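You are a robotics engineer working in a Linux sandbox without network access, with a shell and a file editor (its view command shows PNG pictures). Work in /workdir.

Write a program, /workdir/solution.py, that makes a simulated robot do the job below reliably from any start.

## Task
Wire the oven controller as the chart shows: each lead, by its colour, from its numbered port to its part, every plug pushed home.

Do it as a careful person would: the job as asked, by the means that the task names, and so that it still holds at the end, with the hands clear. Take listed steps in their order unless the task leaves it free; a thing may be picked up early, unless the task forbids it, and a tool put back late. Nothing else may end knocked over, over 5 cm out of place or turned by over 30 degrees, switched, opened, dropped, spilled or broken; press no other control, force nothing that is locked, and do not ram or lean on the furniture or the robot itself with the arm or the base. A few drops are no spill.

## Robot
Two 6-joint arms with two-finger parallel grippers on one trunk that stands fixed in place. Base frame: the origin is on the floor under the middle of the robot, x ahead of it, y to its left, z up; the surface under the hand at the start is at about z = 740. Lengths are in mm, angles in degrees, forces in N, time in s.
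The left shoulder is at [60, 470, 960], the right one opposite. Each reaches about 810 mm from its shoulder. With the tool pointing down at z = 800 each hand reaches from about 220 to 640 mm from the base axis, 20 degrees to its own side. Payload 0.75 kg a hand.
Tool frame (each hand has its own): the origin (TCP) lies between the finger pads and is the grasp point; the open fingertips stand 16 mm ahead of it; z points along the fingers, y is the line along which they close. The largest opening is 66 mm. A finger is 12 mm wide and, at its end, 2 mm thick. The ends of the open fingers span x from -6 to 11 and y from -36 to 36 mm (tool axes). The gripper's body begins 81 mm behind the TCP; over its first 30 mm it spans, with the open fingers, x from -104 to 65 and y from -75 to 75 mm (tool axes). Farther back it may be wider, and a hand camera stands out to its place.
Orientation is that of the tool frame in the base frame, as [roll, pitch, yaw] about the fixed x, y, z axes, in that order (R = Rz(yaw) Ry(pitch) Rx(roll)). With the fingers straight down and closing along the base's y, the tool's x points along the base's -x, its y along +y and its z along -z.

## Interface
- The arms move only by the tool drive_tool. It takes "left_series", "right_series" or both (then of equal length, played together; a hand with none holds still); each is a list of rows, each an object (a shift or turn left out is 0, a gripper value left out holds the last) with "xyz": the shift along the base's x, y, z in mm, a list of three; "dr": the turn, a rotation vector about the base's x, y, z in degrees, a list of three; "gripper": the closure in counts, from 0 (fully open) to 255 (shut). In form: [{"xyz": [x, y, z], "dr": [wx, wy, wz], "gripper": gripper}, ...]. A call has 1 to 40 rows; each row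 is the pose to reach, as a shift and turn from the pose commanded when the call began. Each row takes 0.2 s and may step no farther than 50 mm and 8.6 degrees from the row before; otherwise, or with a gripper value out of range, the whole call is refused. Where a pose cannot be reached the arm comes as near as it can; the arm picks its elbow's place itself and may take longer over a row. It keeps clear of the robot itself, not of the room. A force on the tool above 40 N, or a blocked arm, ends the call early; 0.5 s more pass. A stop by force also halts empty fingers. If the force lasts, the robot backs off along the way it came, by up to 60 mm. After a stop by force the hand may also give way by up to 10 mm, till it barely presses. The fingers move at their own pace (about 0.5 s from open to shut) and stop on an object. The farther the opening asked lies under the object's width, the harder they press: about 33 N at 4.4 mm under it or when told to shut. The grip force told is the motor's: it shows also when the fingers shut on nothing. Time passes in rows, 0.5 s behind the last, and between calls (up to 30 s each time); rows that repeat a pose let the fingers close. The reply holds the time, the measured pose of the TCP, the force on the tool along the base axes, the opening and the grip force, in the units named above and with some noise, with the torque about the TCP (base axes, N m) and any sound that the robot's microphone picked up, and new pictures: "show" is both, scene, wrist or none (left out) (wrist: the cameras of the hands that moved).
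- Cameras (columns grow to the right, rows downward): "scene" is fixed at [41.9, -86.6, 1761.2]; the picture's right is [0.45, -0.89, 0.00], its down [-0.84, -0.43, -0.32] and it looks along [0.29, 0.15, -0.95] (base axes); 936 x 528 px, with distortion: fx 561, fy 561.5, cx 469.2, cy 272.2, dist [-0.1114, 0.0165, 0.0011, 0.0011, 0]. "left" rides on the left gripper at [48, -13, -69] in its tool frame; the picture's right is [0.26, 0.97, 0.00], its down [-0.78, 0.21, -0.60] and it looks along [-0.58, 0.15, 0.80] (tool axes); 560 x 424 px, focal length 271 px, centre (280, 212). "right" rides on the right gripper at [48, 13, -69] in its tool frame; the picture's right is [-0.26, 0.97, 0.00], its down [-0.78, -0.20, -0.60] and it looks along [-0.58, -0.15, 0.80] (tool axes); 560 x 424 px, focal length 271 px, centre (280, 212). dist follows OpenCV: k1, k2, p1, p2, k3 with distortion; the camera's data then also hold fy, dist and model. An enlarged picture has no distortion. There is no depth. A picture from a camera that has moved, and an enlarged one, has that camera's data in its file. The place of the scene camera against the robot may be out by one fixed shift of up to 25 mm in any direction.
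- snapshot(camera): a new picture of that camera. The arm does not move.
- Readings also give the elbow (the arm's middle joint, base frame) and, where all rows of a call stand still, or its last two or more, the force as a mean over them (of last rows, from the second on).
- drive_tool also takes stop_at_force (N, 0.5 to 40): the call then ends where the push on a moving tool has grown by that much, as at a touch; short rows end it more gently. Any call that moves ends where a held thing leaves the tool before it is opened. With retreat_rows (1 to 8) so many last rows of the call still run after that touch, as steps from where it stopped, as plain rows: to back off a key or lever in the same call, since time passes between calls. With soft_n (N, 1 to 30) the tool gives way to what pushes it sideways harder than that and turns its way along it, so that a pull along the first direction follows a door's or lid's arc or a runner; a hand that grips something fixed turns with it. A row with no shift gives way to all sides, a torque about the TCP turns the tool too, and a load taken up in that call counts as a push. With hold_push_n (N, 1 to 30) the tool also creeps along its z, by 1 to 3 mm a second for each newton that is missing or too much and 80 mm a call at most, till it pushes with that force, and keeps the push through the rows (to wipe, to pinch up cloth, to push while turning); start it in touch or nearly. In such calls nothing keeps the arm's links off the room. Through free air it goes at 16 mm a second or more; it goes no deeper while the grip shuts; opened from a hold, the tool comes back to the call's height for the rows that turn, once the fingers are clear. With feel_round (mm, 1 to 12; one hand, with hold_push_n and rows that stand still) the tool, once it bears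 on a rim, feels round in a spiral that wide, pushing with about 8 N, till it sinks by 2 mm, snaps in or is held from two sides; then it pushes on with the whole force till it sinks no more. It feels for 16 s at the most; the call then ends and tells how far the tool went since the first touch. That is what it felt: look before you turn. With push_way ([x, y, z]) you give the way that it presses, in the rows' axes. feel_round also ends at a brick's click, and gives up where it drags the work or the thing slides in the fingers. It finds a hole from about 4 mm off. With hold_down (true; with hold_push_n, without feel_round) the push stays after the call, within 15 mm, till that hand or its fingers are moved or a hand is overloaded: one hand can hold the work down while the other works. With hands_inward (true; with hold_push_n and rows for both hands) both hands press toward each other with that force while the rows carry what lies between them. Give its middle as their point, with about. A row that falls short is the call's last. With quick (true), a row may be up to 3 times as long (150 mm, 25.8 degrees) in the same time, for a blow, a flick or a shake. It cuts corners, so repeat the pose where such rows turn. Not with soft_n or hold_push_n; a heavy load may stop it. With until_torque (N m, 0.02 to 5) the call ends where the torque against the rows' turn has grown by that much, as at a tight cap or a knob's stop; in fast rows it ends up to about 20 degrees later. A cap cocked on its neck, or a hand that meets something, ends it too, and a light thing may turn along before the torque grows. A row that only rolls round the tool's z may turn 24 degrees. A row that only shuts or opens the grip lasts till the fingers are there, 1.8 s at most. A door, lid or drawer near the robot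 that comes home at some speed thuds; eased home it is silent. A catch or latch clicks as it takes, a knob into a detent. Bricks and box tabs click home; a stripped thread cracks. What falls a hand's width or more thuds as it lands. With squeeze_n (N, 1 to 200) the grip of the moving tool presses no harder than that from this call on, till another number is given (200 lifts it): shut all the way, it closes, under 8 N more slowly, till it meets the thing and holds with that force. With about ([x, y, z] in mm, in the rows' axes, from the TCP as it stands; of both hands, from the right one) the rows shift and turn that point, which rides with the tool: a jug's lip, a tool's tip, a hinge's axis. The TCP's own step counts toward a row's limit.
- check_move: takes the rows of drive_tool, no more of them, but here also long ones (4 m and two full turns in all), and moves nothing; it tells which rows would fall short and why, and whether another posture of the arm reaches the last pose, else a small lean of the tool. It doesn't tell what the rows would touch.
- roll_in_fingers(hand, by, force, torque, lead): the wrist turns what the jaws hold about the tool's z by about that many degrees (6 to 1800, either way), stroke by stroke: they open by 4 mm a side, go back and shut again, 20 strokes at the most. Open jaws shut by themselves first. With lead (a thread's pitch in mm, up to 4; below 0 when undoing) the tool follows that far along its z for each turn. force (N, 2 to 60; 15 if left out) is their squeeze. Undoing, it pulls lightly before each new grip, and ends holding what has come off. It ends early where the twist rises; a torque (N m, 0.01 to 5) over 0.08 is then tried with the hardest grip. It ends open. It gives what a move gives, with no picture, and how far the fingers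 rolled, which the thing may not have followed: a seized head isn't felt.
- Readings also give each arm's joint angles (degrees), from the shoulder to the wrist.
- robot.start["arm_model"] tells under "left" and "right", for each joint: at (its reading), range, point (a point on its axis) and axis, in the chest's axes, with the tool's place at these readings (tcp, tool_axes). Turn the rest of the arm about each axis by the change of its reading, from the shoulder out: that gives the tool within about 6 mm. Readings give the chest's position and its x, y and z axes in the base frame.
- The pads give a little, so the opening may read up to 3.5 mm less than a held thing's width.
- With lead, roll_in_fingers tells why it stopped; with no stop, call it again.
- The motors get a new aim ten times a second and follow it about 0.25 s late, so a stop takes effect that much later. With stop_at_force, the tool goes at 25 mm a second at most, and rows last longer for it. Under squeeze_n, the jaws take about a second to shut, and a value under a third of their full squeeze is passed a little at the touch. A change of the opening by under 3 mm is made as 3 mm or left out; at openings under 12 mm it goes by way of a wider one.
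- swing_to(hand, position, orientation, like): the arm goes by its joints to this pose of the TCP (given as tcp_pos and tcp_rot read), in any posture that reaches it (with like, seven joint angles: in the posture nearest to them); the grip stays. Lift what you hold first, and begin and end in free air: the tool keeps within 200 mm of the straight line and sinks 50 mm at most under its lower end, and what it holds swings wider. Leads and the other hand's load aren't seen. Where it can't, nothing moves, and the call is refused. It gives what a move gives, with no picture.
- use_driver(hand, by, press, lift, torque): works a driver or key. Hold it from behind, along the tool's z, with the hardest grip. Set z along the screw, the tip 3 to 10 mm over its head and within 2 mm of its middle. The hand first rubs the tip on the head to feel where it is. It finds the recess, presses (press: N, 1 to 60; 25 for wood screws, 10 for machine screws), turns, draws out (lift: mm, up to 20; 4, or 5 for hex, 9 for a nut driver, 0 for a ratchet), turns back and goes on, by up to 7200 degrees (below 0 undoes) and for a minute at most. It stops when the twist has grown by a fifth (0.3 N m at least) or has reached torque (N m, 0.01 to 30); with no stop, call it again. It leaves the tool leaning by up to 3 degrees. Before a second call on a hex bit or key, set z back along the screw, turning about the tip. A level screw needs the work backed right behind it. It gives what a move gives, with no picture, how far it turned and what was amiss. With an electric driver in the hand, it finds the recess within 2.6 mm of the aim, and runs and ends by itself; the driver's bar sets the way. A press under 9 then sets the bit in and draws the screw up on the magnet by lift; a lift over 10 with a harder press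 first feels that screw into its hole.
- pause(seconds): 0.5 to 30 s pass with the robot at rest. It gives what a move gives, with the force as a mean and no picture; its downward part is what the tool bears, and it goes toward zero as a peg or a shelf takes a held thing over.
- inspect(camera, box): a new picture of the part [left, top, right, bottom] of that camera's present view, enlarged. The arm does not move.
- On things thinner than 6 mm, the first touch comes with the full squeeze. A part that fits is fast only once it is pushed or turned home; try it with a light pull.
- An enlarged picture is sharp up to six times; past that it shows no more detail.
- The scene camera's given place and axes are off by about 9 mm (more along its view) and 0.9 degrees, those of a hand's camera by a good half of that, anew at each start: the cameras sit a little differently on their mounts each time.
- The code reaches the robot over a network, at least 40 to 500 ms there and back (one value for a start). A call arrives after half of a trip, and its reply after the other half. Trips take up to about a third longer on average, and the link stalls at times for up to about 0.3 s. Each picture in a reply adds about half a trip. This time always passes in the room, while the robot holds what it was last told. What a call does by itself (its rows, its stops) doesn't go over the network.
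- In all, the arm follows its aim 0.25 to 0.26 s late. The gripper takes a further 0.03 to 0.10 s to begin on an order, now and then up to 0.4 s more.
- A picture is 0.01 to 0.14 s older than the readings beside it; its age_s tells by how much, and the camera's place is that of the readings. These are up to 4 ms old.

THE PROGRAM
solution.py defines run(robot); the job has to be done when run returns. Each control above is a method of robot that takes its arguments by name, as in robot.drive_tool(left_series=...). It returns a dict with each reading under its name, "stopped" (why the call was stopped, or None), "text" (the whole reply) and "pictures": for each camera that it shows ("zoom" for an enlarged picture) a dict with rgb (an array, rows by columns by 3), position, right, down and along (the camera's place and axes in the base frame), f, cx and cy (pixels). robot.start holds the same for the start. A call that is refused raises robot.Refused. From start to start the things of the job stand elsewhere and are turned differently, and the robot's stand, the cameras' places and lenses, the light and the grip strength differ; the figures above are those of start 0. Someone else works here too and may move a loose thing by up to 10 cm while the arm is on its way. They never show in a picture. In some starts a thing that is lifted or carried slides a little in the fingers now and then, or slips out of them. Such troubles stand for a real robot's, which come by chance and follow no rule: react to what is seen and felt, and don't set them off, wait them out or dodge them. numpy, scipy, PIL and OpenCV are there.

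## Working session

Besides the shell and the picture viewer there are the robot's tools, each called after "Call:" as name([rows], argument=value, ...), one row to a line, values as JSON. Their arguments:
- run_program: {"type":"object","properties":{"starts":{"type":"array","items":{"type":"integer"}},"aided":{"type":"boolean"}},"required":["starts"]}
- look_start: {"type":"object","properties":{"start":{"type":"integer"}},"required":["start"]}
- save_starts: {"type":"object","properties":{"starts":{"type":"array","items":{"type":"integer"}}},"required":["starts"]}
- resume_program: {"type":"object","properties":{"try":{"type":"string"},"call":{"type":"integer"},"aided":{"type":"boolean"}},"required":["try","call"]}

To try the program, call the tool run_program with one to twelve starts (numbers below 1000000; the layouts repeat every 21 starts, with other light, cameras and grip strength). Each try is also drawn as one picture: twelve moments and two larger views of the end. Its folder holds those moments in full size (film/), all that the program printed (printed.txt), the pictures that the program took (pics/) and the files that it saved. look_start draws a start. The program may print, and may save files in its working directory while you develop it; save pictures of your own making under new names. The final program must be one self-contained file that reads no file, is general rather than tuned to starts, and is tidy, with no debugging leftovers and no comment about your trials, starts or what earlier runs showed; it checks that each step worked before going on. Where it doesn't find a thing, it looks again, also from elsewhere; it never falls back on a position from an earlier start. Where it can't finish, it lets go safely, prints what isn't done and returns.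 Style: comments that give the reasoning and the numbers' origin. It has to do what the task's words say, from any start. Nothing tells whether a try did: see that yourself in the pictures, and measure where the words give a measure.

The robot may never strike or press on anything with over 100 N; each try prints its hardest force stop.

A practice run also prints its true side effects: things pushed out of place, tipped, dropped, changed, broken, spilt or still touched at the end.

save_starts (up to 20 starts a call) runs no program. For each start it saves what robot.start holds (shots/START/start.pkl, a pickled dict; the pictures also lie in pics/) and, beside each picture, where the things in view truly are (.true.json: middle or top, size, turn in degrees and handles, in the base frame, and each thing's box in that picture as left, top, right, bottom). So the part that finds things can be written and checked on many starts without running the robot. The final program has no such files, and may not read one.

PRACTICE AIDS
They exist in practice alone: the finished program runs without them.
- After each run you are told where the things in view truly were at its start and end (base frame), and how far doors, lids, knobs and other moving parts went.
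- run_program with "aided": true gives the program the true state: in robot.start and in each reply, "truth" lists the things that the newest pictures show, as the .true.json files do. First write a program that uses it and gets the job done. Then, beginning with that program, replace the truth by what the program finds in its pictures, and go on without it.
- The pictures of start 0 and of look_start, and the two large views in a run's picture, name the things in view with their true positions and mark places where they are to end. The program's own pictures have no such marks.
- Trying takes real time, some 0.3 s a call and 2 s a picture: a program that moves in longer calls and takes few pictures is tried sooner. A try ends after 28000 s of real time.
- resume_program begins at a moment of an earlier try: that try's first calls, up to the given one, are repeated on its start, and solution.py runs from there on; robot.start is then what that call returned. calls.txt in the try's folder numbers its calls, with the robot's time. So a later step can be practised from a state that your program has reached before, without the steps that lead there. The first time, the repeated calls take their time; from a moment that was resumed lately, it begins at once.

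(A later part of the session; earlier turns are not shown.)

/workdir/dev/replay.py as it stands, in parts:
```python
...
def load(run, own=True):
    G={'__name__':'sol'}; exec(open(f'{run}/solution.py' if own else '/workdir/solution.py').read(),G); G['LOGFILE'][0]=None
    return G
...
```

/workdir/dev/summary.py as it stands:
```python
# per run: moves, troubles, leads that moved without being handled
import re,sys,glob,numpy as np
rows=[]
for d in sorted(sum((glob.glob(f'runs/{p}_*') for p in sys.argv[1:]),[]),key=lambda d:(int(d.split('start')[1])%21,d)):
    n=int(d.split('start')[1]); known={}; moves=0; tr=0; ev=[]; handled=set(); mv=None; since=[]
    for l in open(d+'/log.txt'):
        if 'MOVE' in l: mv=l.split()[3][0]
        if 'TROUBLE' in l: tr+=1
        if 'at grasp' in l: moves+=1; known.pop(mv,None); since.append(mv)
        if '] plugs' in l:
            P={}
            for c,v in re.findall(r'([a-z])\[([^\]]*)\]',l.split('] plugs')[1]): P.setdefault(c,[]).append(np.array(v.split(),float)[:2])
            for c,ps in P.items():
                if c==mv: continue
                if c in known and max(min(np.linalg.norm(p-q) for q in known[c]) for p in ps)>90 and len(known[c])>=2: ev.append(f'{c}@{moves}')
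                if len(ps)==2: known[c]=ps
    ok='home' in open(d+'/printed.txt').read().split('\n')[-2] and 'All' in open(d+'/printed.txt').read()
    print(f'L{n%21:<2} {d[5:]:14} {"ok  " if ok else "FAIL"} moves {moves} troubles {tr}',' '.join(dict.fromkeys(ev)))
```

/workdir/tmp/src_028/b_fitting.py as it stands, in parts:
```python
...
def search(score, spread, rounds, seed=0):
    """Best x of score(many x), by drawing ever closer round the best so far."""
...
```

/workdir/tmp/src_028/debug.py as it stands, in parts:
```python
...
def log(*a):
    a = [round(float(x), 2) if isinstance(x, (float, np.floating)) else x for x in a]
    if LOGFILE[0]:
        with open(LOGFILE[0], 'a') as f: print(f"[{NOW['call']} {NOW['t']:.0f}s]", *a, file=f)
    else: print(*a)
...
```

Call:
run_program(starts=[147,148,149,150,151,152,153,154,155,156,157,158])

```text
start 147: the program ran to its end; ended at 1361 s after 1036 calls; force stops 2, the hardest at 40 N; side effects: none; picture: runs/034_start147/film.png
truly, at the start (base frame, mm): red lead middle [321.0, 249.0, 744.0]; red plug middle [454.0, 271.0, 747.0], turned -90.0 degrees; red plug middle [443.0, 219.0, 747.0], turned -91.0 degrees; white lead middle [277.0, 137.0, 744.0]; white plug middle [406.0, 162.0, 747.0], turned -88.0 degrees; white plug middle [407.0, 108.0, 747.0], turned -93.0 degrees; blue lead middle [330.0, -5.0, 743.0]; blue plug middle [455.0, -54.0, 747.0], turned -118.0 degrees; blue plug middle [423.0, -89.0, 747.0], turned -123.0 degrees; yellow lead middle [301.0, -227.0, 743.0]; yellow plug middle [413.0, -156.0, 747.0], turned -69.0 degrees; yellow plug middle [432.0, -204.0, 747.0], turned -69.0 degrees; green lead middle [283.0, -357.0, 743.0]; green plug middle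 [382.0, -271.0, 747.0], turned -60.0 degrees; green plug middle [407.0, -316.0, 747.0], turned -60.0 degrees
truly, at the end (base frame, mm): red lead middle [382.0, -127.0, 759.0]; red plug middle [491.0, 20.0, 780.0], turned -90.0 degrees; red plug middle [491.0, -280.0, 780.0], turned -90.0 degrees; white lead middle [384.0, -215.0, 757.0]; white plug middle [491.0, -60.0, 780.0], turned -90.0 degrees; white plug middle [491.0, -375.0, 780.0], turned -90.0 degrees; blue lead middle [379.0, -36.0, 758.0]; blue plug middle [491.0, -175.0, 780.0], turned 90.0 degrees; blue plug middle [491.0, 100.0, 780.0], turned 90.0 degrees; yellow lead middle [368.0, 93.0, 755.0]; yellow plug middle [491.0, 205.0, 780.0], turned -90.0 degrees; yellow plug middle [491.0, -20.0, 780.0], turned -90.0 degrees; green lead middle [376.0, 192.0, 758.0]; green plug middle [491.0, 330.0, 780.0], turned -90.0 degrees; green plug middle [491.0, 60.0, 780.0], turned -90.0 degrees
All ten plugs are home.

start 148: the program ran to its end; ended at 1387 s after 1088 calls; force stops 1, the hardest at 48 N; side effects: none; picture: runs/034_start148/film.png
truly, at the start (base frame, mm): red lead middle [347.0, 306.0, 743.0]; red plug middle [445.0, 388.0, 747.0], turned -60.0 degrees; red plug middle [473.0, 346.0, 747.0], turned -67.0 degrees; white lead middle [313.0, 191.0, 744.0]; white plug middle [437.0, 204.0, 747.0], turned -99.0 degrees; white plug middle [448.0, 150.0, 747.0], turned -96.0 degrees; blue lead middle [334.0, 25.0, 743.0]; blue plug middle [462.0, 54.0, 747.0], turned -88.0 degrees; blue plug middle [463.0, 3.0, 747.0], turned -88.0 degrees; yellow lead middle [320.0, -137.0, 744.0]; yellow plug middle [430.0, -63.0, 747.0], turned -67.0 degrees; yellow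 plug middle [450.0, -110.0, 747.0], turned -67.0 degrees; green lead middle [340.0, -228.0, 744.0]; green plug middle [470.0, -238.0, 747.0], turned -107.0 degrees; green plug middle [455.0, -288.0, 747.0], turned -107.0 degrees; wiring chart middle [803.0, 213.0, 873.0], turned -86.0 degrees
truly, at the end (base frame, mm): red lead middle [432.0, -29.0, 758.0]; red plug middle [541.0, 120.0, 780.0], turned -90.0 degrees; red plug middle [541.0, -180.0, 780.0], turned -91.0 degrees; white lead middle [435.0, -115.0, 759.0]; white plug middle [541.0, -275.0, 780.0], turned 90.0 degrees; white plug middle [541.0, 40.0, 780.0], turned 90.0 degrees; blue lead middle [428.0, 60.0, 755.0]; blue plug middle [541.0, 200.0, 780.0], turned -90.0 degrees; blue plug middle [541.0, -75.0, 780.0], turned -90.0 degrees; yellow lead middle [417.0, 192.0, 757.0]; yellow plug middle [541.0, 305.0, 780.0], turned -90.0 degrees; yellow plug middle [541.0, 80.0, 780.0], turned -90.0 degrees; green lead middle [425.0, 292.0, 758.0]; green plug middle [541.0, 430.0, 780.0], turned -90.0 degrees; green plug middle [541.0, 160.0, 780.0], turned -90.0 degrees
All ten plugs are home.

start 149: the program ran to its end; ended at 1682 s after 1039 calls; force stops 1, the hardest at 40 N; side effects: none; picture: runs/034_start149/film.png
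truly, at the start (base frame, mm): red lead middle [336.0, 285.0, 743.0]; red plug middle [442.0, 362.0, 747.0], turned -66.0 degrees; red plug middle [463.0, 315.0, 747.0], turned -66.0 degrees; white lead middle [301.0, 149.0, 743.0]; white plug middle [433.0, 143.0, 747.0], turned -104.0 degrees; white plug middle [421.0, 92.0, 747.0], turned -104.0 degrees; blue lead middle [323.0, -70.0, 743.0]; blue plug middle [444.0, -25.0, 747.0], turned -79.0 degrees; blue plug middle [455.0, -76.0, 747.0], turned -84.0 degrees; yellow lead middle [363.0, -197.0, 744.0]; yellow plug middle [496.0, -193.0, 747.0], turned -99.0 degrees; yellow plug middle [487.0, -244.0, 747.0], turned -101.0 degrees; green lead middle [326.0, -288.0, 744.0]; green plug middle [447.0, -332.0, 747.0], turned -120.0 degrees; green plug middle [422.0, -378.0, 747.0], turned -120.0 degrees
truly, at the end (base frame, mm): red lead middle [432.0, -128.0, 758.0]; red plug middle [541.0, 20.0, 780.0], turned -90.0 degrees; red plug middle [541.0, -280.0, 780.0], turned -90.0 degrees; white lead middle [434.0, -216.0, 757.0]; white plug middle [541.0, -60.0, 780.0], turned -89.0 degrees; white plug middle [541.0, -375.0, 780.0], turned -90.0 degrees; blue lead middle [429.0, -36.0, 757.0]; blue plug middle [541.0, -175.0, 780.0], turned 90.0 degrees; blue plug middle [541.0, 100.0, 780.0], turned 90.0 degrees; yellow lead middle [417.0, 89.0, 756.0]; yellow plug middle [541.0, 205.0, 780.0], turned -90.0 degrees; yellow plug middle [541.0, -20.0, 780.0], turned -90.0 degrees; green lead middle [426.0, 192.0, 758.0]; green plug middle [541.0, 330.0, 780.0], turned -90.0 degrees; green plug middle [541.0, 60.0, 780.0], turned -90.0 degrees
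All ten plugs are home.

start 150: the program ran to its end; ended at 1411 s after 1011 calls; force stops 1, the hardest at 40 N; side effects: none; picture: runs/034_start150/film.png
truly, at the start (base frame, mm): red lead middle [323.0, 383.0, 743.0]; red plug middle [453.0, 390.0, 747.0], turned -98.0 degrees; red plug middle [446.0, 339.0, 747.0], turned -98.0 degrees; white lead middle [321.0, 132.0, 743.0]; white plug middle [423.0, 207.0, 747.0], turned -62.0 degrees; white plug middle [452.0, 171.0, 747.0], turned -67.0 degrees; blue lead middle [281.0, 3.0, 743.0]; blue plug middle [407.0, -4.0, 747.0], turned -106.0 degrees; blue plug middle [402.0, -57.0, 747.0], turned -106.0 degrees; yellow lead middle [323.0, -122.0, 743.0]; yellow plug middle [454.0, -144.0, 747.0], turned -111.0 degrees; yellow plug middle [435.0, -192.0, 747.0], turned -111.0 degrees; green lead middle [306.0, -307.0, 743.0]; green plug middle [436.0, -307.0, 747.0], turned -102.0 degrees; green plug middle [426.0, -358.0, 747.0], turned -102.0 degrees
truly, at the end (base frame, mm): red lead middle [382.0, -127.0, 759.0]; red plug middle [491.0, 20.0, 780.0], turned -90.0 degrees; red plug middle [491.0, -280.0, 780.0], turned -89.0 degrees; white lead middle [384.0, -216.0, 756.0]; white plug middle [491.0, -60.0, 780.0], turned -90.0 degrees; white plug middle [491.0, -375.0, 780.0], turned -90.0 degrees; blue lead middle [378.0, -37.0, 755.0]; blue plug middle [491.0, 100.0, 780.0], turned -90.0 degrees; blue plug middle [491.0, -175.0, 780.0], turned -90.0 degrees; yellow lead middle [368.0, 91.0, 756.0]; yellow plug middle [491.0, 205.0, 780.0], turned -90.0 degrees; yellow plug middle [491.0, -20.0, 780.0], turned -90.0 degrees; green lead middle [376.0, 193.0, 758.0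]; green plug middle [491.0, 330.0, 780.0], turned -90.0 degrees; green plug middle [491.0, 60.0, 780.0], turned -90.0 degrees
All ten plugs are home.

start 151: the program ran to its end; ended at 1699 s after 1015 calls; force stops 0; side effects: none; picture: runs/034_start151/film.png
truly, at the start (base frame, mm): red lead middle [341.0, 336.0, 743.0]; red plug middle [461.0, 287.0, 747.0], turned -124.0 degrees; red plug middle [433.0, 244.0, 747.0], turned -124.0 degrees; white lead middle [293.0, 124.0, 743.0]; white plug middle [424.0, 108.0, 747.0], turned -108.0 degrees; white plug middle [408.0, 59.0, 747.0], turned -108.0 degrees; blue lead middle [298.0, -126.0, 743.0]; blue plug middle [399.0, -45.0, 747.0], turned -62.0 degrees; blue plug middle [423.0, -90.0, 747.0], turned -61.0 degrees; yellow lead middle [291.0, -231.0, 744.0]; yellow plug middle [419.0, -186.0, 747.0], turned -84.0 degrees; yellow plug middle [421.0, -243.0, 747.0], turned -82.0 degrees; green lead middle [325.0, -364.0, 743.0]; green plug middle [448.0, -316.0, 747.0], turned -78.0 degrees; green plug middle [454.0, -369.0, 747.0], turned -83.0 degrees
truly, at the end (base frame, mm): red lead middle [382.0, -128.0, 758.0]; red plug middle [491.0, 20.0, 780.0], turned -90.0 degrees; red plug middle [491.0, -280.0, 780.0], turned -90.0 degrees; white lead middle [384.0, -216.0, 757.0]; white plug middle [491.0, -60.0, 780.0], turned -90.0 degrees; white plug middle [491.0, -375.0, 780.0], turned -90.0 degrees; blue lead middle [379.0, -36.0, 758.0]; blue plug middle [491.0, -175.0, 780.0], turned 90.0 degrees; blue plug middle [491.0, 100.0, 780.0], turned 90.0 degrees; yellow lead middle [368.0, 87.0, 755.0]; yellow plug middle [491.0, 205.0, 780.0], turned -90.0 degrees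; yellow plug middle [491.0, -20.0, 780.0], turned -90.0 degrees; green lead middle [376.0, 192.0, 758.0]; green plug middle [491.0, 330.0, 780.0], turned -90.0 degrees; green plug middle [491.0, 60.0, 780.0], turned -90.0 degrees
All ten plugs are home.

start 152: the program ran to its end; ended at 1574 s after 1214 calls; force stops 5, the hardest at 62 N; side effects: none; picture: runs/034_start152/film.png
truly, at the start (base frame, mm): red lead middle [310.0, 274.0, 744.0]; red plug middle [438.0, 301.0, 747.0], turned -89.0 degrees; red plug middle [439.0, 250.0, 747.0], turned -91.0 degrees; white lead middle [328.0, 194.0, 743.0]; white plug middle [460.0, 184.0, 747.0], turned -105.0 degrees; white plug middle [446.0, 134.0, 747.0], turned -105.0 degrees; blue lead middle [320.0, -49.0, 743.0]; blue plug middle [447.0, -20.0, 747.0], turned -89.0 degrees; blue plug middle [448.0, -72.0, 747.0], turned -89.0 degrees; yellow lead middle [265.0, -182.0, 743.0]; yellow plug middle [394.0, -146.0, 747.0], turned -87.0 degrees; yellow plug middle [396.0, -197.0, 747.0], turned -85.0 degrees; green lead middle [305.0, -227.0, 744.0]; green plug middle [433.0, -247.0, 747.0], turned -107.0 degrees; green plug middle [419.0, -293.0, 747.0], turned -114.0 degrees
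truly, at the end (base frame, mm): red lead middle [382.0, -128.0, 758.0]; red plug middle [491.0, -280.0, 780.0], turned -90.0 degrees; white lead middle [384.0, -216.0, 756.0]; white plug middle [491.0, -375.0, 780.0], turned -90.0 degrees; blue lead middle [378.0, -35.0, 755.0]; yellow lead middle [368.0, 88.0, 765.0]; yellow plug middle [491.0, 205.0, 780.0], turned 90.0 degrees; green lead middle [376.0, 192.0, 757.0]; green plug middle [491.0, 330.0, 780.0], turned -90.0 degrees
All ten plugs are home.

start 153: the program ran to its end; ended at 1479 s after 1072 calls; force stops 2, the hardest at 40 N; side effects: none; picture: runs/034_start153/film.png
truly, at the start (base frame, mm): red lead middle [337.0, 392.0, 743.0]; red plug middle [457.0, 341.0, 747.0], turned -125.0 degrees; red plug middle [428.0, 298.0, 747.0], turned -125.0 degrees; white lead middle [330.0, 144.0, 743.0]; white plug middle [461.0, 161.0, 747.0], turned -94.0 degrees; white plug middle [458.0, 109.0, 747.0], turned -94.0 degrees; blue lead middle [268.0, -43.0, 743.0]; blue plug middle [388.0, 8.0, 747.0], turned -78.0 degrees; blue plug middle [399.0, -43.0, 747.0], turned -79.0 degrees; yellow lead middle [281.0, -162.0, 743.0]; yellow plug middle [412.0, -111.0, 747.0], turned -72.0 degrees; yellow plug middle [407.0, -165.0, 747.0], turned -84.0 degrees; green lead middle [344.0, -306.0, 743.0]; green plug middle [465.0, -354.0, 747.0], turned -123.0 degrees; green plug middle [439.0, -395.0, 747.0], turned -122.0 degrees
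truly, at the end (base frame, mm): red lead middle [383.0, -128.0, 757.0]; red plug middle [491.0, 20.0, 780.0], turned -90.0 degrees; white lead middle [414.0, -215.0, 767.0]; white plug middle [491.0, -60.0, 780.0], turned -90.0 degrees; blue lead middle [378.0, -35.0, 756.0]; blue plug middle [491.0, 100.0, 780.0], turned -90.0 degrees; yellow lead middle [368.0, 89.0, 756.0]; yellow plug middle [491.0, 205.0, 780.0], turned -90.0 degrees; yellow plug middle [491.0, -20.0, 780.0], turned -90.0 degrees; green lead middle [376.0, 192.0, 758.0]; green plug middle [491.0, 330.0, 780.0], turned -90.0 degrees; green plug middle [491.0, 60.0, 780.0], turned -90.0 degrees
All ten plugs are home.

start 154: the program ran to its end; ended at 710 s after 551 calls; force stops 1, the hardest at 44 N; side effects: none; picture: runs/034_start154/film.png
truly, at the start (base frame, mm): red lead middle [317.0, 230.0, 743.0]; red plug middle [413.0, 319.0, 747.0], turned -58.0 degrees; red plug middle [440.0, 275.0, 747.0], turned -58.0 degrees; white lead middle [299.0, 86.0, 744.0]; white plug middle [402.0, 170.0, 747.0], turned -62.0 degrees; white plug middle [426.0, 124.0, 747.0], turned -61.0 degrees; blue lead middle [264.0, 104.0, 744.0]; blue plug middle [390.0, 57.0, 747.0], turned -121.0 degrees; blue plug middle [357.0, 19.0, 747.0], turned -121.0 degrees; yellow lead middle [322.0, -140.0, 743.0]; yellow plug middle [451.0, -169.0, 747.0], turned -114.0 degrees; yellow plug middle [430.0, -216.0, 747.0], turned -114.0 degrees; green lead middle [293.0, -333.0, 743.0]; green plug middle [414.0, -285.0, 747.0], turned -80.0 degrees; green plug middle [423.0, -336.0, 747.0], turned -80.0 degrees
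truly, at the end (base frame, mm): red lead middle [380.0, -126.0, 757.0]; red plug middle [491.0, 20.0, 780.0], turned -90.0 degrees; red plug middle [486.0, -280.0, 780.0], turned -89.0 degrees; white lead middle [256.0, 432.0, 745.0]; white plug middle [392.0, 387.0, 747.0], turned 87.0 degrees; white plug middle [384.0, 493.0, 747.0], turned 102.0 degrees; blue lead middle [379.0, -38.0, 758.0]; blue plug middle [491.0, -175.0, 780.0], turned 90.0 degrees; blue plug middle [491.0, 100.0, 780.0], turned 90.0 degrees; yellow lead middle [251.0, -477.0, 744.0]; yellow plug middle [366.0, -410.0, 747.0], turned -73.0 degrees; yellow plug middle [392.0, -493.0, 747.0], turned -89.0 degrees; green lead middle [263.0, -564.0, 743.0]; green plug middle [391.0, -544.0, 747.0], turned -90.0 degrees; green plug middle [389.0, -593.0, 747.0], turned -90.0 degrees
Trying again: the right hand was held back
Trying again: the right hand was held back
Trying again: the right hand was held back
Trying again: the right hand was held back
Trying again: the right hand was held back
Trying again: the right hand was held back
Trying again: the right hand was held back
Trying again: the right hand was held back
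Trying again: the right hand was held back
Trying again: the right hand was held back
Trying again: the right hand was held back
Trying again: the right hand was held back
Trying again: the right hand was held back
Trying again: the right hand was held back
Trying again: the right hand was held back
Trying again: the right hand was held back
Trying again: the right hand was held back
Trying again: the right hand was held back
Trying again: the right hand was held back
Trying again: the right hand was held back
Trying again: the right hand was held back
Not done: no plug is known to be home in port 2, port 4, port 5, FONTE, SONDA, FAISCA, ALARME.

start 155: the program ran to its end; ended at 1349 s after 1065 calls; force stops 2, the hardest at 71 N; side effects: none; picture: runs/034_start155/film.png
truly, at the start (base frame, mm): red lead middle [282.0, 313.0, 742.0]; red plug middle [412.0, 324.0, 747.0], turned -97.0 degrees; red plug middle [406.0, 272.0, 747.0], turned -97.0 degrees; white lead middle [366.0, 175.0, 743.0]; white plug middle [493.0, 137.0, 747.0], turned -118.0 degrees; white plug middle [468.0, 91.0, 747.0], turned -118.0 degrees; blue lead middle [337.0, -44.0, 743.0]; blue plug middle [449.0, 24.0, 747.0], turned -70.0 degrees; blue plug middle [466.0, -25.0, 747.0], turned -70.0 degrees; yellow lead middle [360.0, -188.0, 743.0]; yellow plug middle [486.0, -147.0, 747.0], turned -83.0 degrees; yellow plug middle [493.0, -197.0, 747.0], turned -88.0 degrees; green lead middle [379.0, -246.0, 744.0]; green plug middle [509.0, -251.0, 747.0], turned -103.0 degrees; green plug middle [497.0, -302.0, 747.0], turned -102.0 degrees
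truly, at the end (base frame, mm): red lead middle [432.0, -130.0, 757.0]; red plug middle [541.0, 20.0, 780.0], turned -90.0 degrees; red plug middle [541.0, -280.0, 780.0], turned -90.0 degrees; white lead middle [452.0, -215.0, 769.0]; white plug middle [541.0, -375.0, 780.0], turned -90.0 degrees; white plug middle [541.0, -60.0, 780.0], turned -90.0 degrees; blue lead middle [428.0, -38.0, 755.0]; blue plug middle [541.0, 100.0, 780.0], turned -90.0 degrees; blue plug middle [541.0, -175.0, 780.0], turned -90.0 degrees; yellow lead middle [417.0, 89.0, 756.0]; yellow plug middle [541.0, 205.0, 780.0], turned -90.0 degrees; yellow plug middle [541.0, -20.0, 780.0], turned -90.0 degrees; green lead middle [426.0, 192.0, 757.0]; green plug middle [541.0, 330.0, 780.0], turned -90.0 degrees; green plug middle [541.0, 60.0, 780.0], turned -90.0 degrees
All ten plugs are home.

start 156: the program ran to its end; ended at 1636 s after 1135 calls; force stops 1, the hardest at 56 N; side effects: none; picture: runs/034_start156/film.png
truly, at the start (base frame, mm): red lead middle [359.0, 435.0, 743.0]; red plug middle [488.0, 455.0, 747.0], turned -93.0 degrees; red plug middle [486.0, 403.0, 747.0], turned -93.0 degrees; white lead middle [305.0, 213.0, 744.0]; white plug middle [437.0, 208.0, 747.0], turned -103.0 degrees; white plug middle [426.0, 159.0, 747.0], turned -104.0 degrees; blue lead middle [369.0, 109.0, 743.0]; blue plug middle [497.0, 83.0, 747.0], turned -113.0 degrees; blue plug middle [476.0, 35.0, 747.0], turned -113.0 degrees; yellow lead middle [338.0, -47.0, 743.0]; yellow plug middle [466.0, -83.0, 747.0], turned -117.0 degrees; yellow plug middle [442.0, -129.0, 747.0], turned -117.0 degrees; green lead middle [325.0, -187.0, 743.0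]; green plug middle [455.0, -190.0, 747.0], turned -103.0 degrees; green plug middle [443.0, -241.0, 747.0], turned -103.0 degrees
truly, at the end (base frame, mm): red lead middle [431.0, -21.0, 762.0]; red plug middle [541.0, 120.0, 780.0], turned -90.0 degrees; red plug middle [541.0, -180.0, 780.0], turned -90.0 degrees; white lead middle [434.0, -115.0, 756.0]; white plug middle [541.0, 40.0, 780.0], turned -90.0 degrees; white plug middle [541.0, -275.0, 780.0], turned -90.0 degrees; blue lead middle [441.0, 48.0, 764.0]; blue plug middle [541.0, -75.0, 780.0], turned 90.0 degrees; blue plug middle [541.0, 200.0, 780.0], turned -90.0 degrees; yellow lead middle [417.0, 189.0, 761.0]; yellow plug middle [541.0, 80.0, 780.0], turned -90.0 degrees; green lead middle [426.0, 292.0, 758.0]; green plug middle [541.0, 430.0, 780.0], turned -90.0 degrees; green plug middle [541.0, 160.0, 780.0], turned -90.0 degrees
All ten plugs are home.

start 157: the program ran to its end; ended at 1589 s after 1014 calls; force stops 0; side effects: none; picture: runs/034_start157/film.png
truly, at the start (base frame, mm): red lead middle [352.0, 430.0, 743.0]; red plug middle [482.0, 425.0, 747.0], turned -104.0 degrees; red plug middle [470.0, 374.0, 747.0], turned -104.0 degrees; white lead middle [350.0, 281.0, 743.0]; white plug middle [480.0, 258.0, 747.0], turned -111.0 degrees; white plug middle [461.0, 210.0, 747.0], turned -111.0 degrees; blue lead middle [362.0, 21.0, 743.0]; blue plug middle [469.0, 96.0, 747.0], turned -66.0 degrees; blue plug middle [490.0, 49.0, 747.0], turned -66.0 degrees; yellow lead middle [303.0, -169.0, 743.0]; yellow plug middle [393.0, -72.0, 747.0], turned -54.0 degrees; yellow plug middle [423.0, -114.0, 747.0], turned -54.0 degrees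; green lead middle [295.0, -321.0, 743.0]; green plug middle [394.0, -236.0, 747.0], turned -61.0 degrees; green plug middle [419.0, -281.0, 747.0], turned -61.0 degrees
truly, at the end (base frame, mm): red lead middle [432.0, -79.0, 758.0]; red plug middle [541.0, 70.0, 780.0], turned -90.0 degrees; red plug middle [541.0, -230.0, 780.0], turned -90.0 degrees; white lead middle [434.0, -165.0, 757.0]; white plug middle [541.0, -10.0, 780.0], turned -90.0 degrees; blue lead middle [429.0, 12.0, 758.0]; blue plug middle [541.0, -125.0, 780.0], turned 90.0 degrees; blue plug middle [541.0, 150.0, 780.0], turned 90.0 degrees; yellow lead middle [417.0, 142.0, 756.0]; yellow plug middle [541.0, 255.0, 780.0], turned -90.0 degrees; yellow plug middle [541.0, 30.0, 780.0], turned -90.0 degrees; green lead middle [425.0, 242.0, 758.0]; green plug middle [541.0, 380.0, 780.0], turned -90.0 degrees; green plug middle [541.0, 110.0, 780.0], turned -90.0 degrees
All ten plugs are home.

start 158: the program ran to its end; ended at 1508 s after 1076 calls; force stops 0; side effects: none; picture: runs/034_start158/film.png
truly, at the start (base frame, mm): red lead middle [323.0, 230.0, 743.0]; red plug middle [423.0, 314.0, 747.0], turned -62.0 degrees; red plug middle [449.0, 269.0, 747.0], turned -62.0 degrees; white lead middle [312.0, 176.0, 745.0]; white plug middle [440.0, 145.0, 747.0], turned -114.0 degrees; white plug middle [421.0, 99.0, 747.0], turned -110.0 degrees; blue lead middle [324.0, 9.0, 743.0]; blue plug middle [447.0, -34.0, 747.0], turned -121.0 degrees; blue plug middle [421.0, -78.0, 747.0], turned -121.0 degrees; yellow lead middle [301.0, -144.0, 743.0]; yellow plug middle [430.0, -172.0, 747.0], turned -113.0 degrees; yellow plug middle [410.0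, -219.0, 747.0], turned -113.0 degrees; green lead middle [314.0, -292.0, 743.0]; green plug middle [444.0, -301.0, 747.0], turned -105.0 degrees; green plug middle [431.0, -351.0, 747.0], turned -105.0 degrees
truly, at the end (base frame, mm): red lead middle [382.0, -127.0, 757.0]; red plug middle [491.0, 20.0, 780.0], turned -90.0 degrees; red plug middle [491.0, -280.0, 780.0], turned -90.0 degrees; white lead middle [421.0, -213.0, 766.0]; white plug middle [491.0, -375.0, 780.0], turned -90.0 degrees; white plug middle [491.0, -60.0, 780.0], turned -89.0 degrees; blue lead middle [378.0, -36.0, 755.0]; blue plug middle [491.0, 100.0, 780.0], turned -90.0 degrees; blue plug middle [491.0, -175.0, 780.0], turned -90.0 degrees; yellow lead middle [368.0, 88.0, 755.0]; yellow plug middle [491.0, 205.0, 780.0], turned -90.0 degrees; yellow plug middle [491.0, -20.0, 780.0], turned -90.0 degrees; green lead middle [376.0, 192.0, 758.0]; green plug middle [491.0, 330.0, 780.0], turned -90.0 degrees; green plug middle [491.0, 60.0, 780.0], turned -90.0 degrees
All ten plugs are home.
```

```bash
cd /workdir; cp solution.py tmp/sol_034.py; rm -rf tmp/src_034; cp -r src tmp/src_034; python3 dev/summary.py 034; grep -n "TROUBLE" runs/034_start154/log.txt | head -3; n=$(grep -n "TROUBLE" runs/034_start154/log.txt | head -1 | cut -d: -f1); sed -n "$((n-50)),$((n+22))p" runs/034_start154/log.txt | cut -c1-220
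```

```text
L0  034_start147   ok   moves 28 troubles 0 
L1  034_start148   ok   moves 32 troubles 0 w@6
L2  034_start149   ok   moves 28 troubles 0 
L3  034_start150   ok   moves 28 troubles 0 
L4  034_start151   ok   moves 28 troubles 0 
L5  034_start152   ok   moves 30 troubles 0 
L6  034_start153   ok   moves 29 troubles 0 
L7  034_start154   FAIL moves 11 troubles 21 
L8  034_start155   ok   moves 28 troubles 0 
L9  034_start156   ok   moves 30 troubles 0 
L10 034_start157   ok   moves 27 troubles 0 
L11 034_start158   ok   moves 28 troubles 0 
1342:[530 680s] TROUBLE the right hand was held back
1347:[531 682s] TROUBLE the right hand was held back
1352:[532 683s] TROUBLE the right hand was held back
[513 663s] send right 2 [ -35.55 -299.5    51.89] q [ 32.  25. 115. -28.  22.  55.] lag [-0.12  0.73 -1.15 -0.65  0.22  0.46] F [-14.4  -6.2   6.1] 12.5 
[513 663s]    miss [ 0.02 -0.   -0.18 -1.35  0.55 -0.08]
[513 663s] PUSH 0.13 [11.37  0.55 -0.08] 0.0 None [-14.4  -6.2   6.1]
[514 664s] send right 2 [ -34.92 -299.48   51.73] q [ 32.  25. 116. -29.  21.  56.] lag [-0.37 -1.3  -0.28 -1.15 -0.63  0.73] F [ 0.6  5.8 -1.6] 12.5 
[514 664s]    miss [-0.14  0.24 -0.37 -2.25  0.71 -0.22]
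[514 664s] PUSH 1.75 [12.07  0.57 -0.24] 0.0 None [ 0.6  5.8 -1.6]
[515 665s] send right 2 [ -33.55 -299.92   51.57] q [ 31.  24. 116. -30.  20.  57.] lag [-0.56 -1.4  -0.61 -0.39 -0.37 -0.15] F [ 2.9  6.2 -5.1] 12.5 
[515 665s]    miss [-0.1  -0.14 -0.42 -1.53  0.35 -0.37]
[515 665s] PUSH 4.51 [13.58  0.19 -0.39] 0.0 None [ 2.9  6.2 -5.1]
[516 666s] send right 2 [ -31.14 -300.03   51.73] q [ 31.  24. 116. -30.  19.  57.] lag [-0.54 -1.52 -0.59 -0.9  -0.34  0.51] F [ 0.7  6.2 -2.9] 12.5 
[516 666s]    miss [ 0.04 -0.16 -0.27 -0.49  0.4  -0.19]
[516 666s] PUSH 6.3 [16.12  0.35 -0.2 ] 0.0 None [ 0.7  6.2 -2.9]
[517 667s] send right 2 [ -29.36 -300.79   51.38] q [ 30.  24. 117. -29.  17.  56.] lag [-0.51 -1.6  -0.37 -2.14 -0.94  1.86] F [-1.7  7.4 -1.2] 12.5 
[517 667s]    miss [-0.16  0.35 -0.25 -1.03 -0.09 -0.5 ]
[517 667s] PUSH 6.85 [18.02 -0.21 -0.52] 0.0 None [-1.7  7.4 -1.2]
[518 668s] send right 2 [ -29.07 -301.16   51.28] q [ 30.  24. 117. -29.  16.  56.] lag [-0.66 -1.31 -0.5  -3.05 -1.35  2.8 ] F [-7.6  4.8  3.1] 12.5 
[518 668s]    miss [-0.32  0.69 -0.14 -2.47 -0.27 -0.57]
[518 668s] PUSH 8.17 [18.41 -0.54 -0.62] 0.0 None [-7.6  4.8  3.1]
[519 669s] send right 2 [ -28.91 -301.3    51.18] q [ 30.  24. 118. -30.  15.  57.] lag [-0.97 -0.98 -0.78 -2.55 -1.47  1.85] F [-14.2   2.1   9.5] 12.5 
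[519 669s]    miss [-0.29  0.6  -0.46 -2.67 -0.37 -0.66]
[519 669s] PUSH 11.31 [18.62 -0.66 -0.71] 0.0 None [-14.2   2.1   9.5]
[520 670s] send right 2 [ -27.31 -301.83   50.68] q [ 29.  24. 118. -29.  13.  56.] lag [-1.27 -0.03 -0.88 -1.11 -1.6   0.54] F [-19.5   0.2  15.2] 12.5 
[520 670s]    miss [-0.54  0.24 -0.42 -1.26 -0.56 -1.12]
[520 670s] PUSH 14.65 [20.32 -0.7  -1.16] 1.5 None [-19.5   0.2  15.2]
[521 671s] send right 2 [ -25.91 -302.25   50.27] q [ 29.  24. 119. -26.  12.  53.] lag [-1.05 -0.11 -0.85 -4.36 -1.69  3.94] F [-19.9   0.9  12.3] 12.5 
[521 671s]    miss [-0.16  0.75 -0.28 -1.42 -0.81 -1.49]
[521 671s] PUSH 16.22 [21.75 -0.97 -1.53] 1.5 None [-19.9   0.9  12.3]
[522 672s] send right 2 [ -22.03 -303.59   50.06] q [ 28.  24. 119. -26.   8.  53.] lag [-1.17 -0.37 -0.96 -1.36 -1.43  0.68] F [-17.8   0.5  14.5] 12.5 
[522 672s]    miss [-0.16  0.04 -0.86  1.15 -1.69 -1.61]
[522 672s] PUSH 18.1 [25.92 -1.57 -1.57] 3.0 None [-17.8   0.5  14.5]
[523 673s] send right 2 [ -18.99 -304.99   50.22] q [ 27.  24. 121. -27.   5.  54.] lag [-1.12 -0.18 -0.92 -2.43 -1.83  1.92] F [-17.   -0.3  11.9] 12.5 
[523 673s]    miss [-0.48  0.23 -0.96  0.37 -2.67 -1.3 ]
[523 673s] PUSH 16.69 [29.28 -2.63 -1.28] 3.0 None [-17.   -0.3  11.9]
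[524 674s] send right 2 [ -16.67 -304.54   50.86] q [ 26.  24. 122. -23.   1.  50.] lag [ -0.9    0.04  -1.23 -11.7   -1.08  11.1 ] F [-19.3  -0.7  13.4] 12.5 
[524 674s]    miss [ 0.3   0.15 -0.96 -0.4  -1.86 -0.52]
[524 674s] PUSH 16.26 [31.89 -1.9  -0.54] 3.0 None [-19.3  -0.7  13.4]
[525 675s] send right 2 [ -16.74 -303.38   49.85] q [ 26.  24. 122. -28.   0.  55.] lag [ -1.72   0.01  -0.87  35.73  -3.27 -36.51] F [-20.8   0.4  14. ] 12.5 
[525 675s]    miss [-0.91  0.9  -0.96 -2.88 -0.45 -1.41]
[525 675s] PUSH 16.72 [31.88 -0.75 -1.55] 3.0 None [-20.8   0.4  14. ]
[526 675s] send right 2 [ -16.39 -303.12   49.79] q [ 26.  24. 122. -29.  -0.  56.] lag [ -2.84  -0.22  -0.63 -77.72  -3.12  77.11] F [-20.7   0.6  13. ] 12.5 
[526 675s]    miss [-2.5   0.78 -0.96 -2.53  0.12 -1.39]
[526 675s] PUSH 20.34 [32.25 -0.15 -1.52] 4.5 None [-20.7   0.6  13. ]
[527 677s] send right 2 [ -11.88 -301.89   48.21] q [ 24.  25. 123. -66.  -7.  93.] lag [-1.76 -1.07 -1.19 -9.05  1.08  7.65] F [-2.1 -1.1  4.2] 12.5 stopped in row 2 (right hand): the force on the tool passed its limit 
[527 677s]    miss [ 1.09  0.26 -1.55  1.63  1.68 -2.86]
[527 677s] PUSH 23.49 [36.92  1.85 -2.77] 6.0 None [-2.1 -1.1  4.2]
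[528 678s] send right 1 [ -12.38 -302.29   48.31] q [ 24.  25. 123. -69.  -7.  96.] lag [ 0.35 -0.33 -0.47  4.95  0.23 -4.71] F [-1.   0.8 -0.4] 22.4 
[529 679s] send right 3 [ -21.91 -308.23   84.48] q [  24.   18.  124. -146.   -9.  173.] lag [ 0.47 -2.1  -0.33 -0.77  0.42  1.11] F [-0.6  2.2 -6.3] 22.4 
[529 679s]    miss [-0.3   0.79  0.02  0.29 -0.38 -5.34]
[530 680s] send right 11 [ -21.14 -309.4    93.38] q [  23.   16.  124. -148.  -11.  175.] lag [  5.29   3.6  -16.72 -35.52 -46.21   8.47] F [ 0.9  2.8 -7.7] 66.0 
[530 680s]    miss [ 24.53 -23.99 -29.98  52.51   0.25 -11.62]
[530 680s] TROUBLE the right hand was held back
[530 680s] order ('yellow', 'green', 'white') {} []
[530 680s] MOVE yellow [-137.57 -432.81   17.28] right (0, 0) [-192. -252.    0.] 16.73 None 
[531 682s] send right 12 [ -20.68 -310.85  103.35] q [  23.   15.  124. -149.  -12.  176.] lag [ 24.56 -22.27  -3.01 -33.98 -56.87   6.95] F [ 1.8  2.  -8.6] 66.0 
[531 682s]    miss [ 29.07 -19.95 -47.8  199.21 -30.18 -96.65]
[531 682s] TROUBLE the right hand was held back
[531 682s] order ('yellow', 'green', 'white') {} []
[531 682s] MOVE yellow [-137.57 -432.81   17.28] right (0, 0) [-192. -252.    0.] 16.73 None 
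[532 683s] send right 12 [ -17.4  -312.47  118.59] q [  22.   13.  124. -149.  -13.  175.] lag [ 25.23 -20.22  -2.75 -34.05 -55.53   7.96] F [-0.8  2.2 -7.5] 66.0 
[532 683s]    miss [ 30.11 -20.68 -47.05 202.49 -31.79 -81.41]
[532 683s] TROUBLE the right hand was held back
[532 683s] order ('yellow', 'green', 'white') {} []
[532 683s] MOVE yellow [-137.57 -432.81   17.28] right (0, 0) [-192. -252.    0.] 16.73 None 
[533 684s] send right 11 [ -28.18 -312.22  131.12] q [  22.   10.  125. -152.  -17.  175.] lag [ 25.21 -17.18  -3.73 -31.6  -52.47   8.13] F [10.3  5.8 -6.2] 66.0 
[533 684s]    miss [ 29.7  -19.91 -43.99 191.71 -31.54 -68.88]
[533 684s] TROUBLE the right hand was held back
[533 684s] order ('yellow', 'green', 'white') {} []
[533 684s] MOVE yellow [-137.57 -432.81   17.28] right (0, 0) [-192. -252.    0.] 16.73 None 
[534 686s] send right 11 [ -38.58 -313.74  135.98] q [  22.    8.  126. -155.  -19.  175.] lag [ 25.23 -15.31  -4.4  -28.64 -49.55   7.59] F [10.7  4.2 -5. ] 66.0 
[534 686s]    miss [ 28.44 -18.73 -41.42 181.31 -33.06 -64.02]
[534 686s] TROUBLE the right hand was held back
[534 686s] order ('green', 'white') {} []
[534 686s] MOVE green [-113.11 -564.07   -1.29] right (0, 0) [-192. -300.    0.] 20.0 None 
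```

```bash
cd /workdir && cat > dev/wrist.py <<'EOF'
import re,glob,sys,collections,numpy as np
lo=collections.defaultdict(list); allq=[]
for run in sorted(sum((glob.glob(f'runs/{p}_*') for p in sys.argv[1:]),[])):
    if run.endswith('034_start154'): continue
    cur=None; ent=None
    for l in open(run+'/log.txt'):
        m=re.search(r'send (\w+) .* q \[([^\]]*)\]',l)
        if m:
            q=np.array(m[2].split(),float); allq.append((run,l[:7],cur is not None,q))
            if cur is not None: cur['q'].append(q)
        m=re.search(r'entry (.*) (\S+) (\S+)$',l)
        if m: ent=m[1]
        m=re.search(r'swing (\(.*\)) (\S+)',l)
        if m: cur=dict(q=[],swing=m[1],run=run); lo[ent].append(cur)
        if 'seat' in l or 'MOVE' in l: cur=None
for k in sorted(lo): print(k,sorted((int(min(q[4] for q in c['q'])),int(c['q'][0][4]),c['swing']) for c in lo[k] if c['q'])[:5])
Q=np.array([a[3] for a in allq if not a[2]]); print(Q.min(0),Q.max(0)); print(np.percentile(Q,[0.1,99.9],axis=0))
for a in allq:
    if not a[2] and (a[3][4]<10 or abs(a[3][3])>100 or abs(a[3][5])>168): print(a)
EOF
python3 dev/wrist.py 028 034 | cut -c1-200 | head -50; python3 dev/pushstat.py 034 2>&1 | tail -3; python3 - <<'EOF'
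import pickle
s=pickle.load(open('/workdir/shots/0/start.pkl','rb')); print(s['arm_model']['right']['range'])
EOF
```

```text
ALARME [(0, 20, '(0.5, 0.42)'), (1, 22, '(0.5, 0.42)'), (4, 21, '(0.5, 0.42)'), (4, 23, '(0.5, 0.42)'), (4, 24, '(0.5, 0.42)')]
FAISCA [(2, 24, '(0.5, 0.42)'), (4, 23, '(0.5, 0.42)'), (4, 23, '(0.5, 0.42)'), (4, 24, '(0.25, 0.42)'), (4, 24, '(0.5, 0.42)')]
FONTE [(2, 22, '(-0.5, 0.42)'), (3, 24, '(-0.5, 0.2)'), (3, 24, '(-0.5, 0.2)'), (6, 22, '(-0.5, 0.42)'), (6, 25, '(-0.25, 0.42)')]
GAS [(17, 31, '(0.25, 0.42)'), (17, 31, '(0.25, 0.42)'), (20, 28, '(0.25, 0.42)'), (20, 30, '(0.25, 0.42)'), (20, 30, '(0.5, 0)')]
SONDA [(2, 21, '(-0.5, 0.42)'), (9, 24, '(-0.25, 0.42)'), (11, 25, '(-0.25, 0.42)'), (11, 28, '(-0.5, 0)'), (14, 26, '(-0.25, 0.42)')]
port 1 [(11, 28, '(-0.25, 0.42)'), (11, 28, '(-0.25, 0.42)'), (15, 31, '(-0.5, 0)'), (17, 27, '(-0.25, 0.2)'), (17, 29, '(-0.5, 0.2)')]
port 2 [(19, 29, '(-0.5, 0)'), (20, 35, '(-0.25, 0.2)'), (21, 28, '(-0.25, 0.2)'), (21, 32, '(-0.5, 0)'), (23, 33, '(-0.25, 0.2)')]
port 3 [(17, 29, '(-0.25, 0.2)'), (18, 30, '(-0.25, 0.2)'), (20, 32, '(-0.25, 0.2)'), (20, 35, '(-0.25, 0.2)'), (21, 32, '(-0.25, 0.2)')]
port 4 [(15, 31, '(-0.25, 0.2)'), (18, 32, '(-0.25, 0.42)'), (22, 31, '(0.25, 0.42)'), (23, 30, '(0.25, 0.2)'), (23, 30, '(0.25, 0.2)')]
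port 5 [(13, 23, '(-0.25, 0.2)'), (15, 26, '(-0.5, 0)'), (15, 28, '(-0.5, 0)'), (17, 31, '(0.25, 0.2)'), (19, 34, '(0.25, 0.2)')]
[ -49.  -50.   41.  -89.   14. -160.] [ 75.  64. 158.  61.  91. 158.]
[[ -29.   -47.    45.   -66.8   17.  -157. ]
 [  73.    63.   149.    49.    88.   154.9]]
[[-175.0, 175.0], [-104.0, 70.0], [0.0, 0.0], [2.0, 178.0], [-175.0, 175.0], [-105.0, 126.0], [-175.0, 175.0]]
```

```bash
cd /workdir && head -30 dev/t20.py; grep -h "entry [A-Z]" runs/034_*/log.txt | awk '{print $4,$NF}' | sort | uniq -c | awk '{printf "%s:%s(%s) ",$2,$3,$1}'; echo; python3 dev/pushstat.py 034 2>&1 | cut -c1-170
```

```text
# offline planner check on the truth of the saved starts
import pickle,time,sys
exec(open('solution.py').read()); LOGFILE[0]=None
L=[]; log=lambda *a:L.append(a)
class R:
    def __init__(s,n): s.start=pickle.load(open(f'shots/{n}/start.pkl','rb'))
    def snapshot(s,camera): return s.start
D=pickle.load(open('tmp/startviews.pkl','rb'))
rng=np.random.default_rng(1)
for n in map(int,sys.argv[1:]):
    job=Job(R(n))
    try: cal=pickle.load(open(f'tmp/cal{n}.pkl','rb')); c=Calibration((0,0,0),0); c.state=cal
    except Exception: job.find_bearings(); c=job.arms[0].calibration; pickle.dump(c.state,open(f'tmp/cal{n}.pkl','wb'))
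    for a in job.arms: a.calibration=c
    t=time.time()
    job.table.plugs=[Plug(c,P) for c,P in [d for d in D if d['n']==n][0]['plugs']]
    chart = {"blue": ("port 1", "GAS"), "green": ("port 2", "FONTE"), "red": ("port 3", "FAISCA"), "yellow": ("port 4", "SONDA"), "white": ("port 5", "ALARME")}
    pl=Planner(job.arms,job.table,chart,job.wired)
    if len(job.table.plugs)<10: continue
    print(n,'board',c.state[1:3].round(),end=': ')
    last=None
    for k in range(45):
        op=[c for c in chart if pl.free_sockets(c)]
        if not op: break
        col,bay=pl.next_lead(op)
        if col!=last: print('|',end=' ')
        last=col
        try: m=pl.next_move(col,bay)
        except Trouble as e: print(e); break
        print(f"{'*' if bay else ''}{m.plug.colour[0]}{m.plug.pose[1,3]:.0f}{m.arm.side[0].upper()}{m.grip[0]}{'r' if m.grip[1] else ''}>"+(m.socket.replace('port ','') if m.socket else '(%.0f,%.0f,%.0f)'%tuple(flat(m.spot))),end=' ')
ALARME:-7(8) ALARME:0(3) FAISCA:0(12) FONTE:14(1) FONTE:7(10) GAS:0(10) GAS:7(2) SONDA:0(11) 
```

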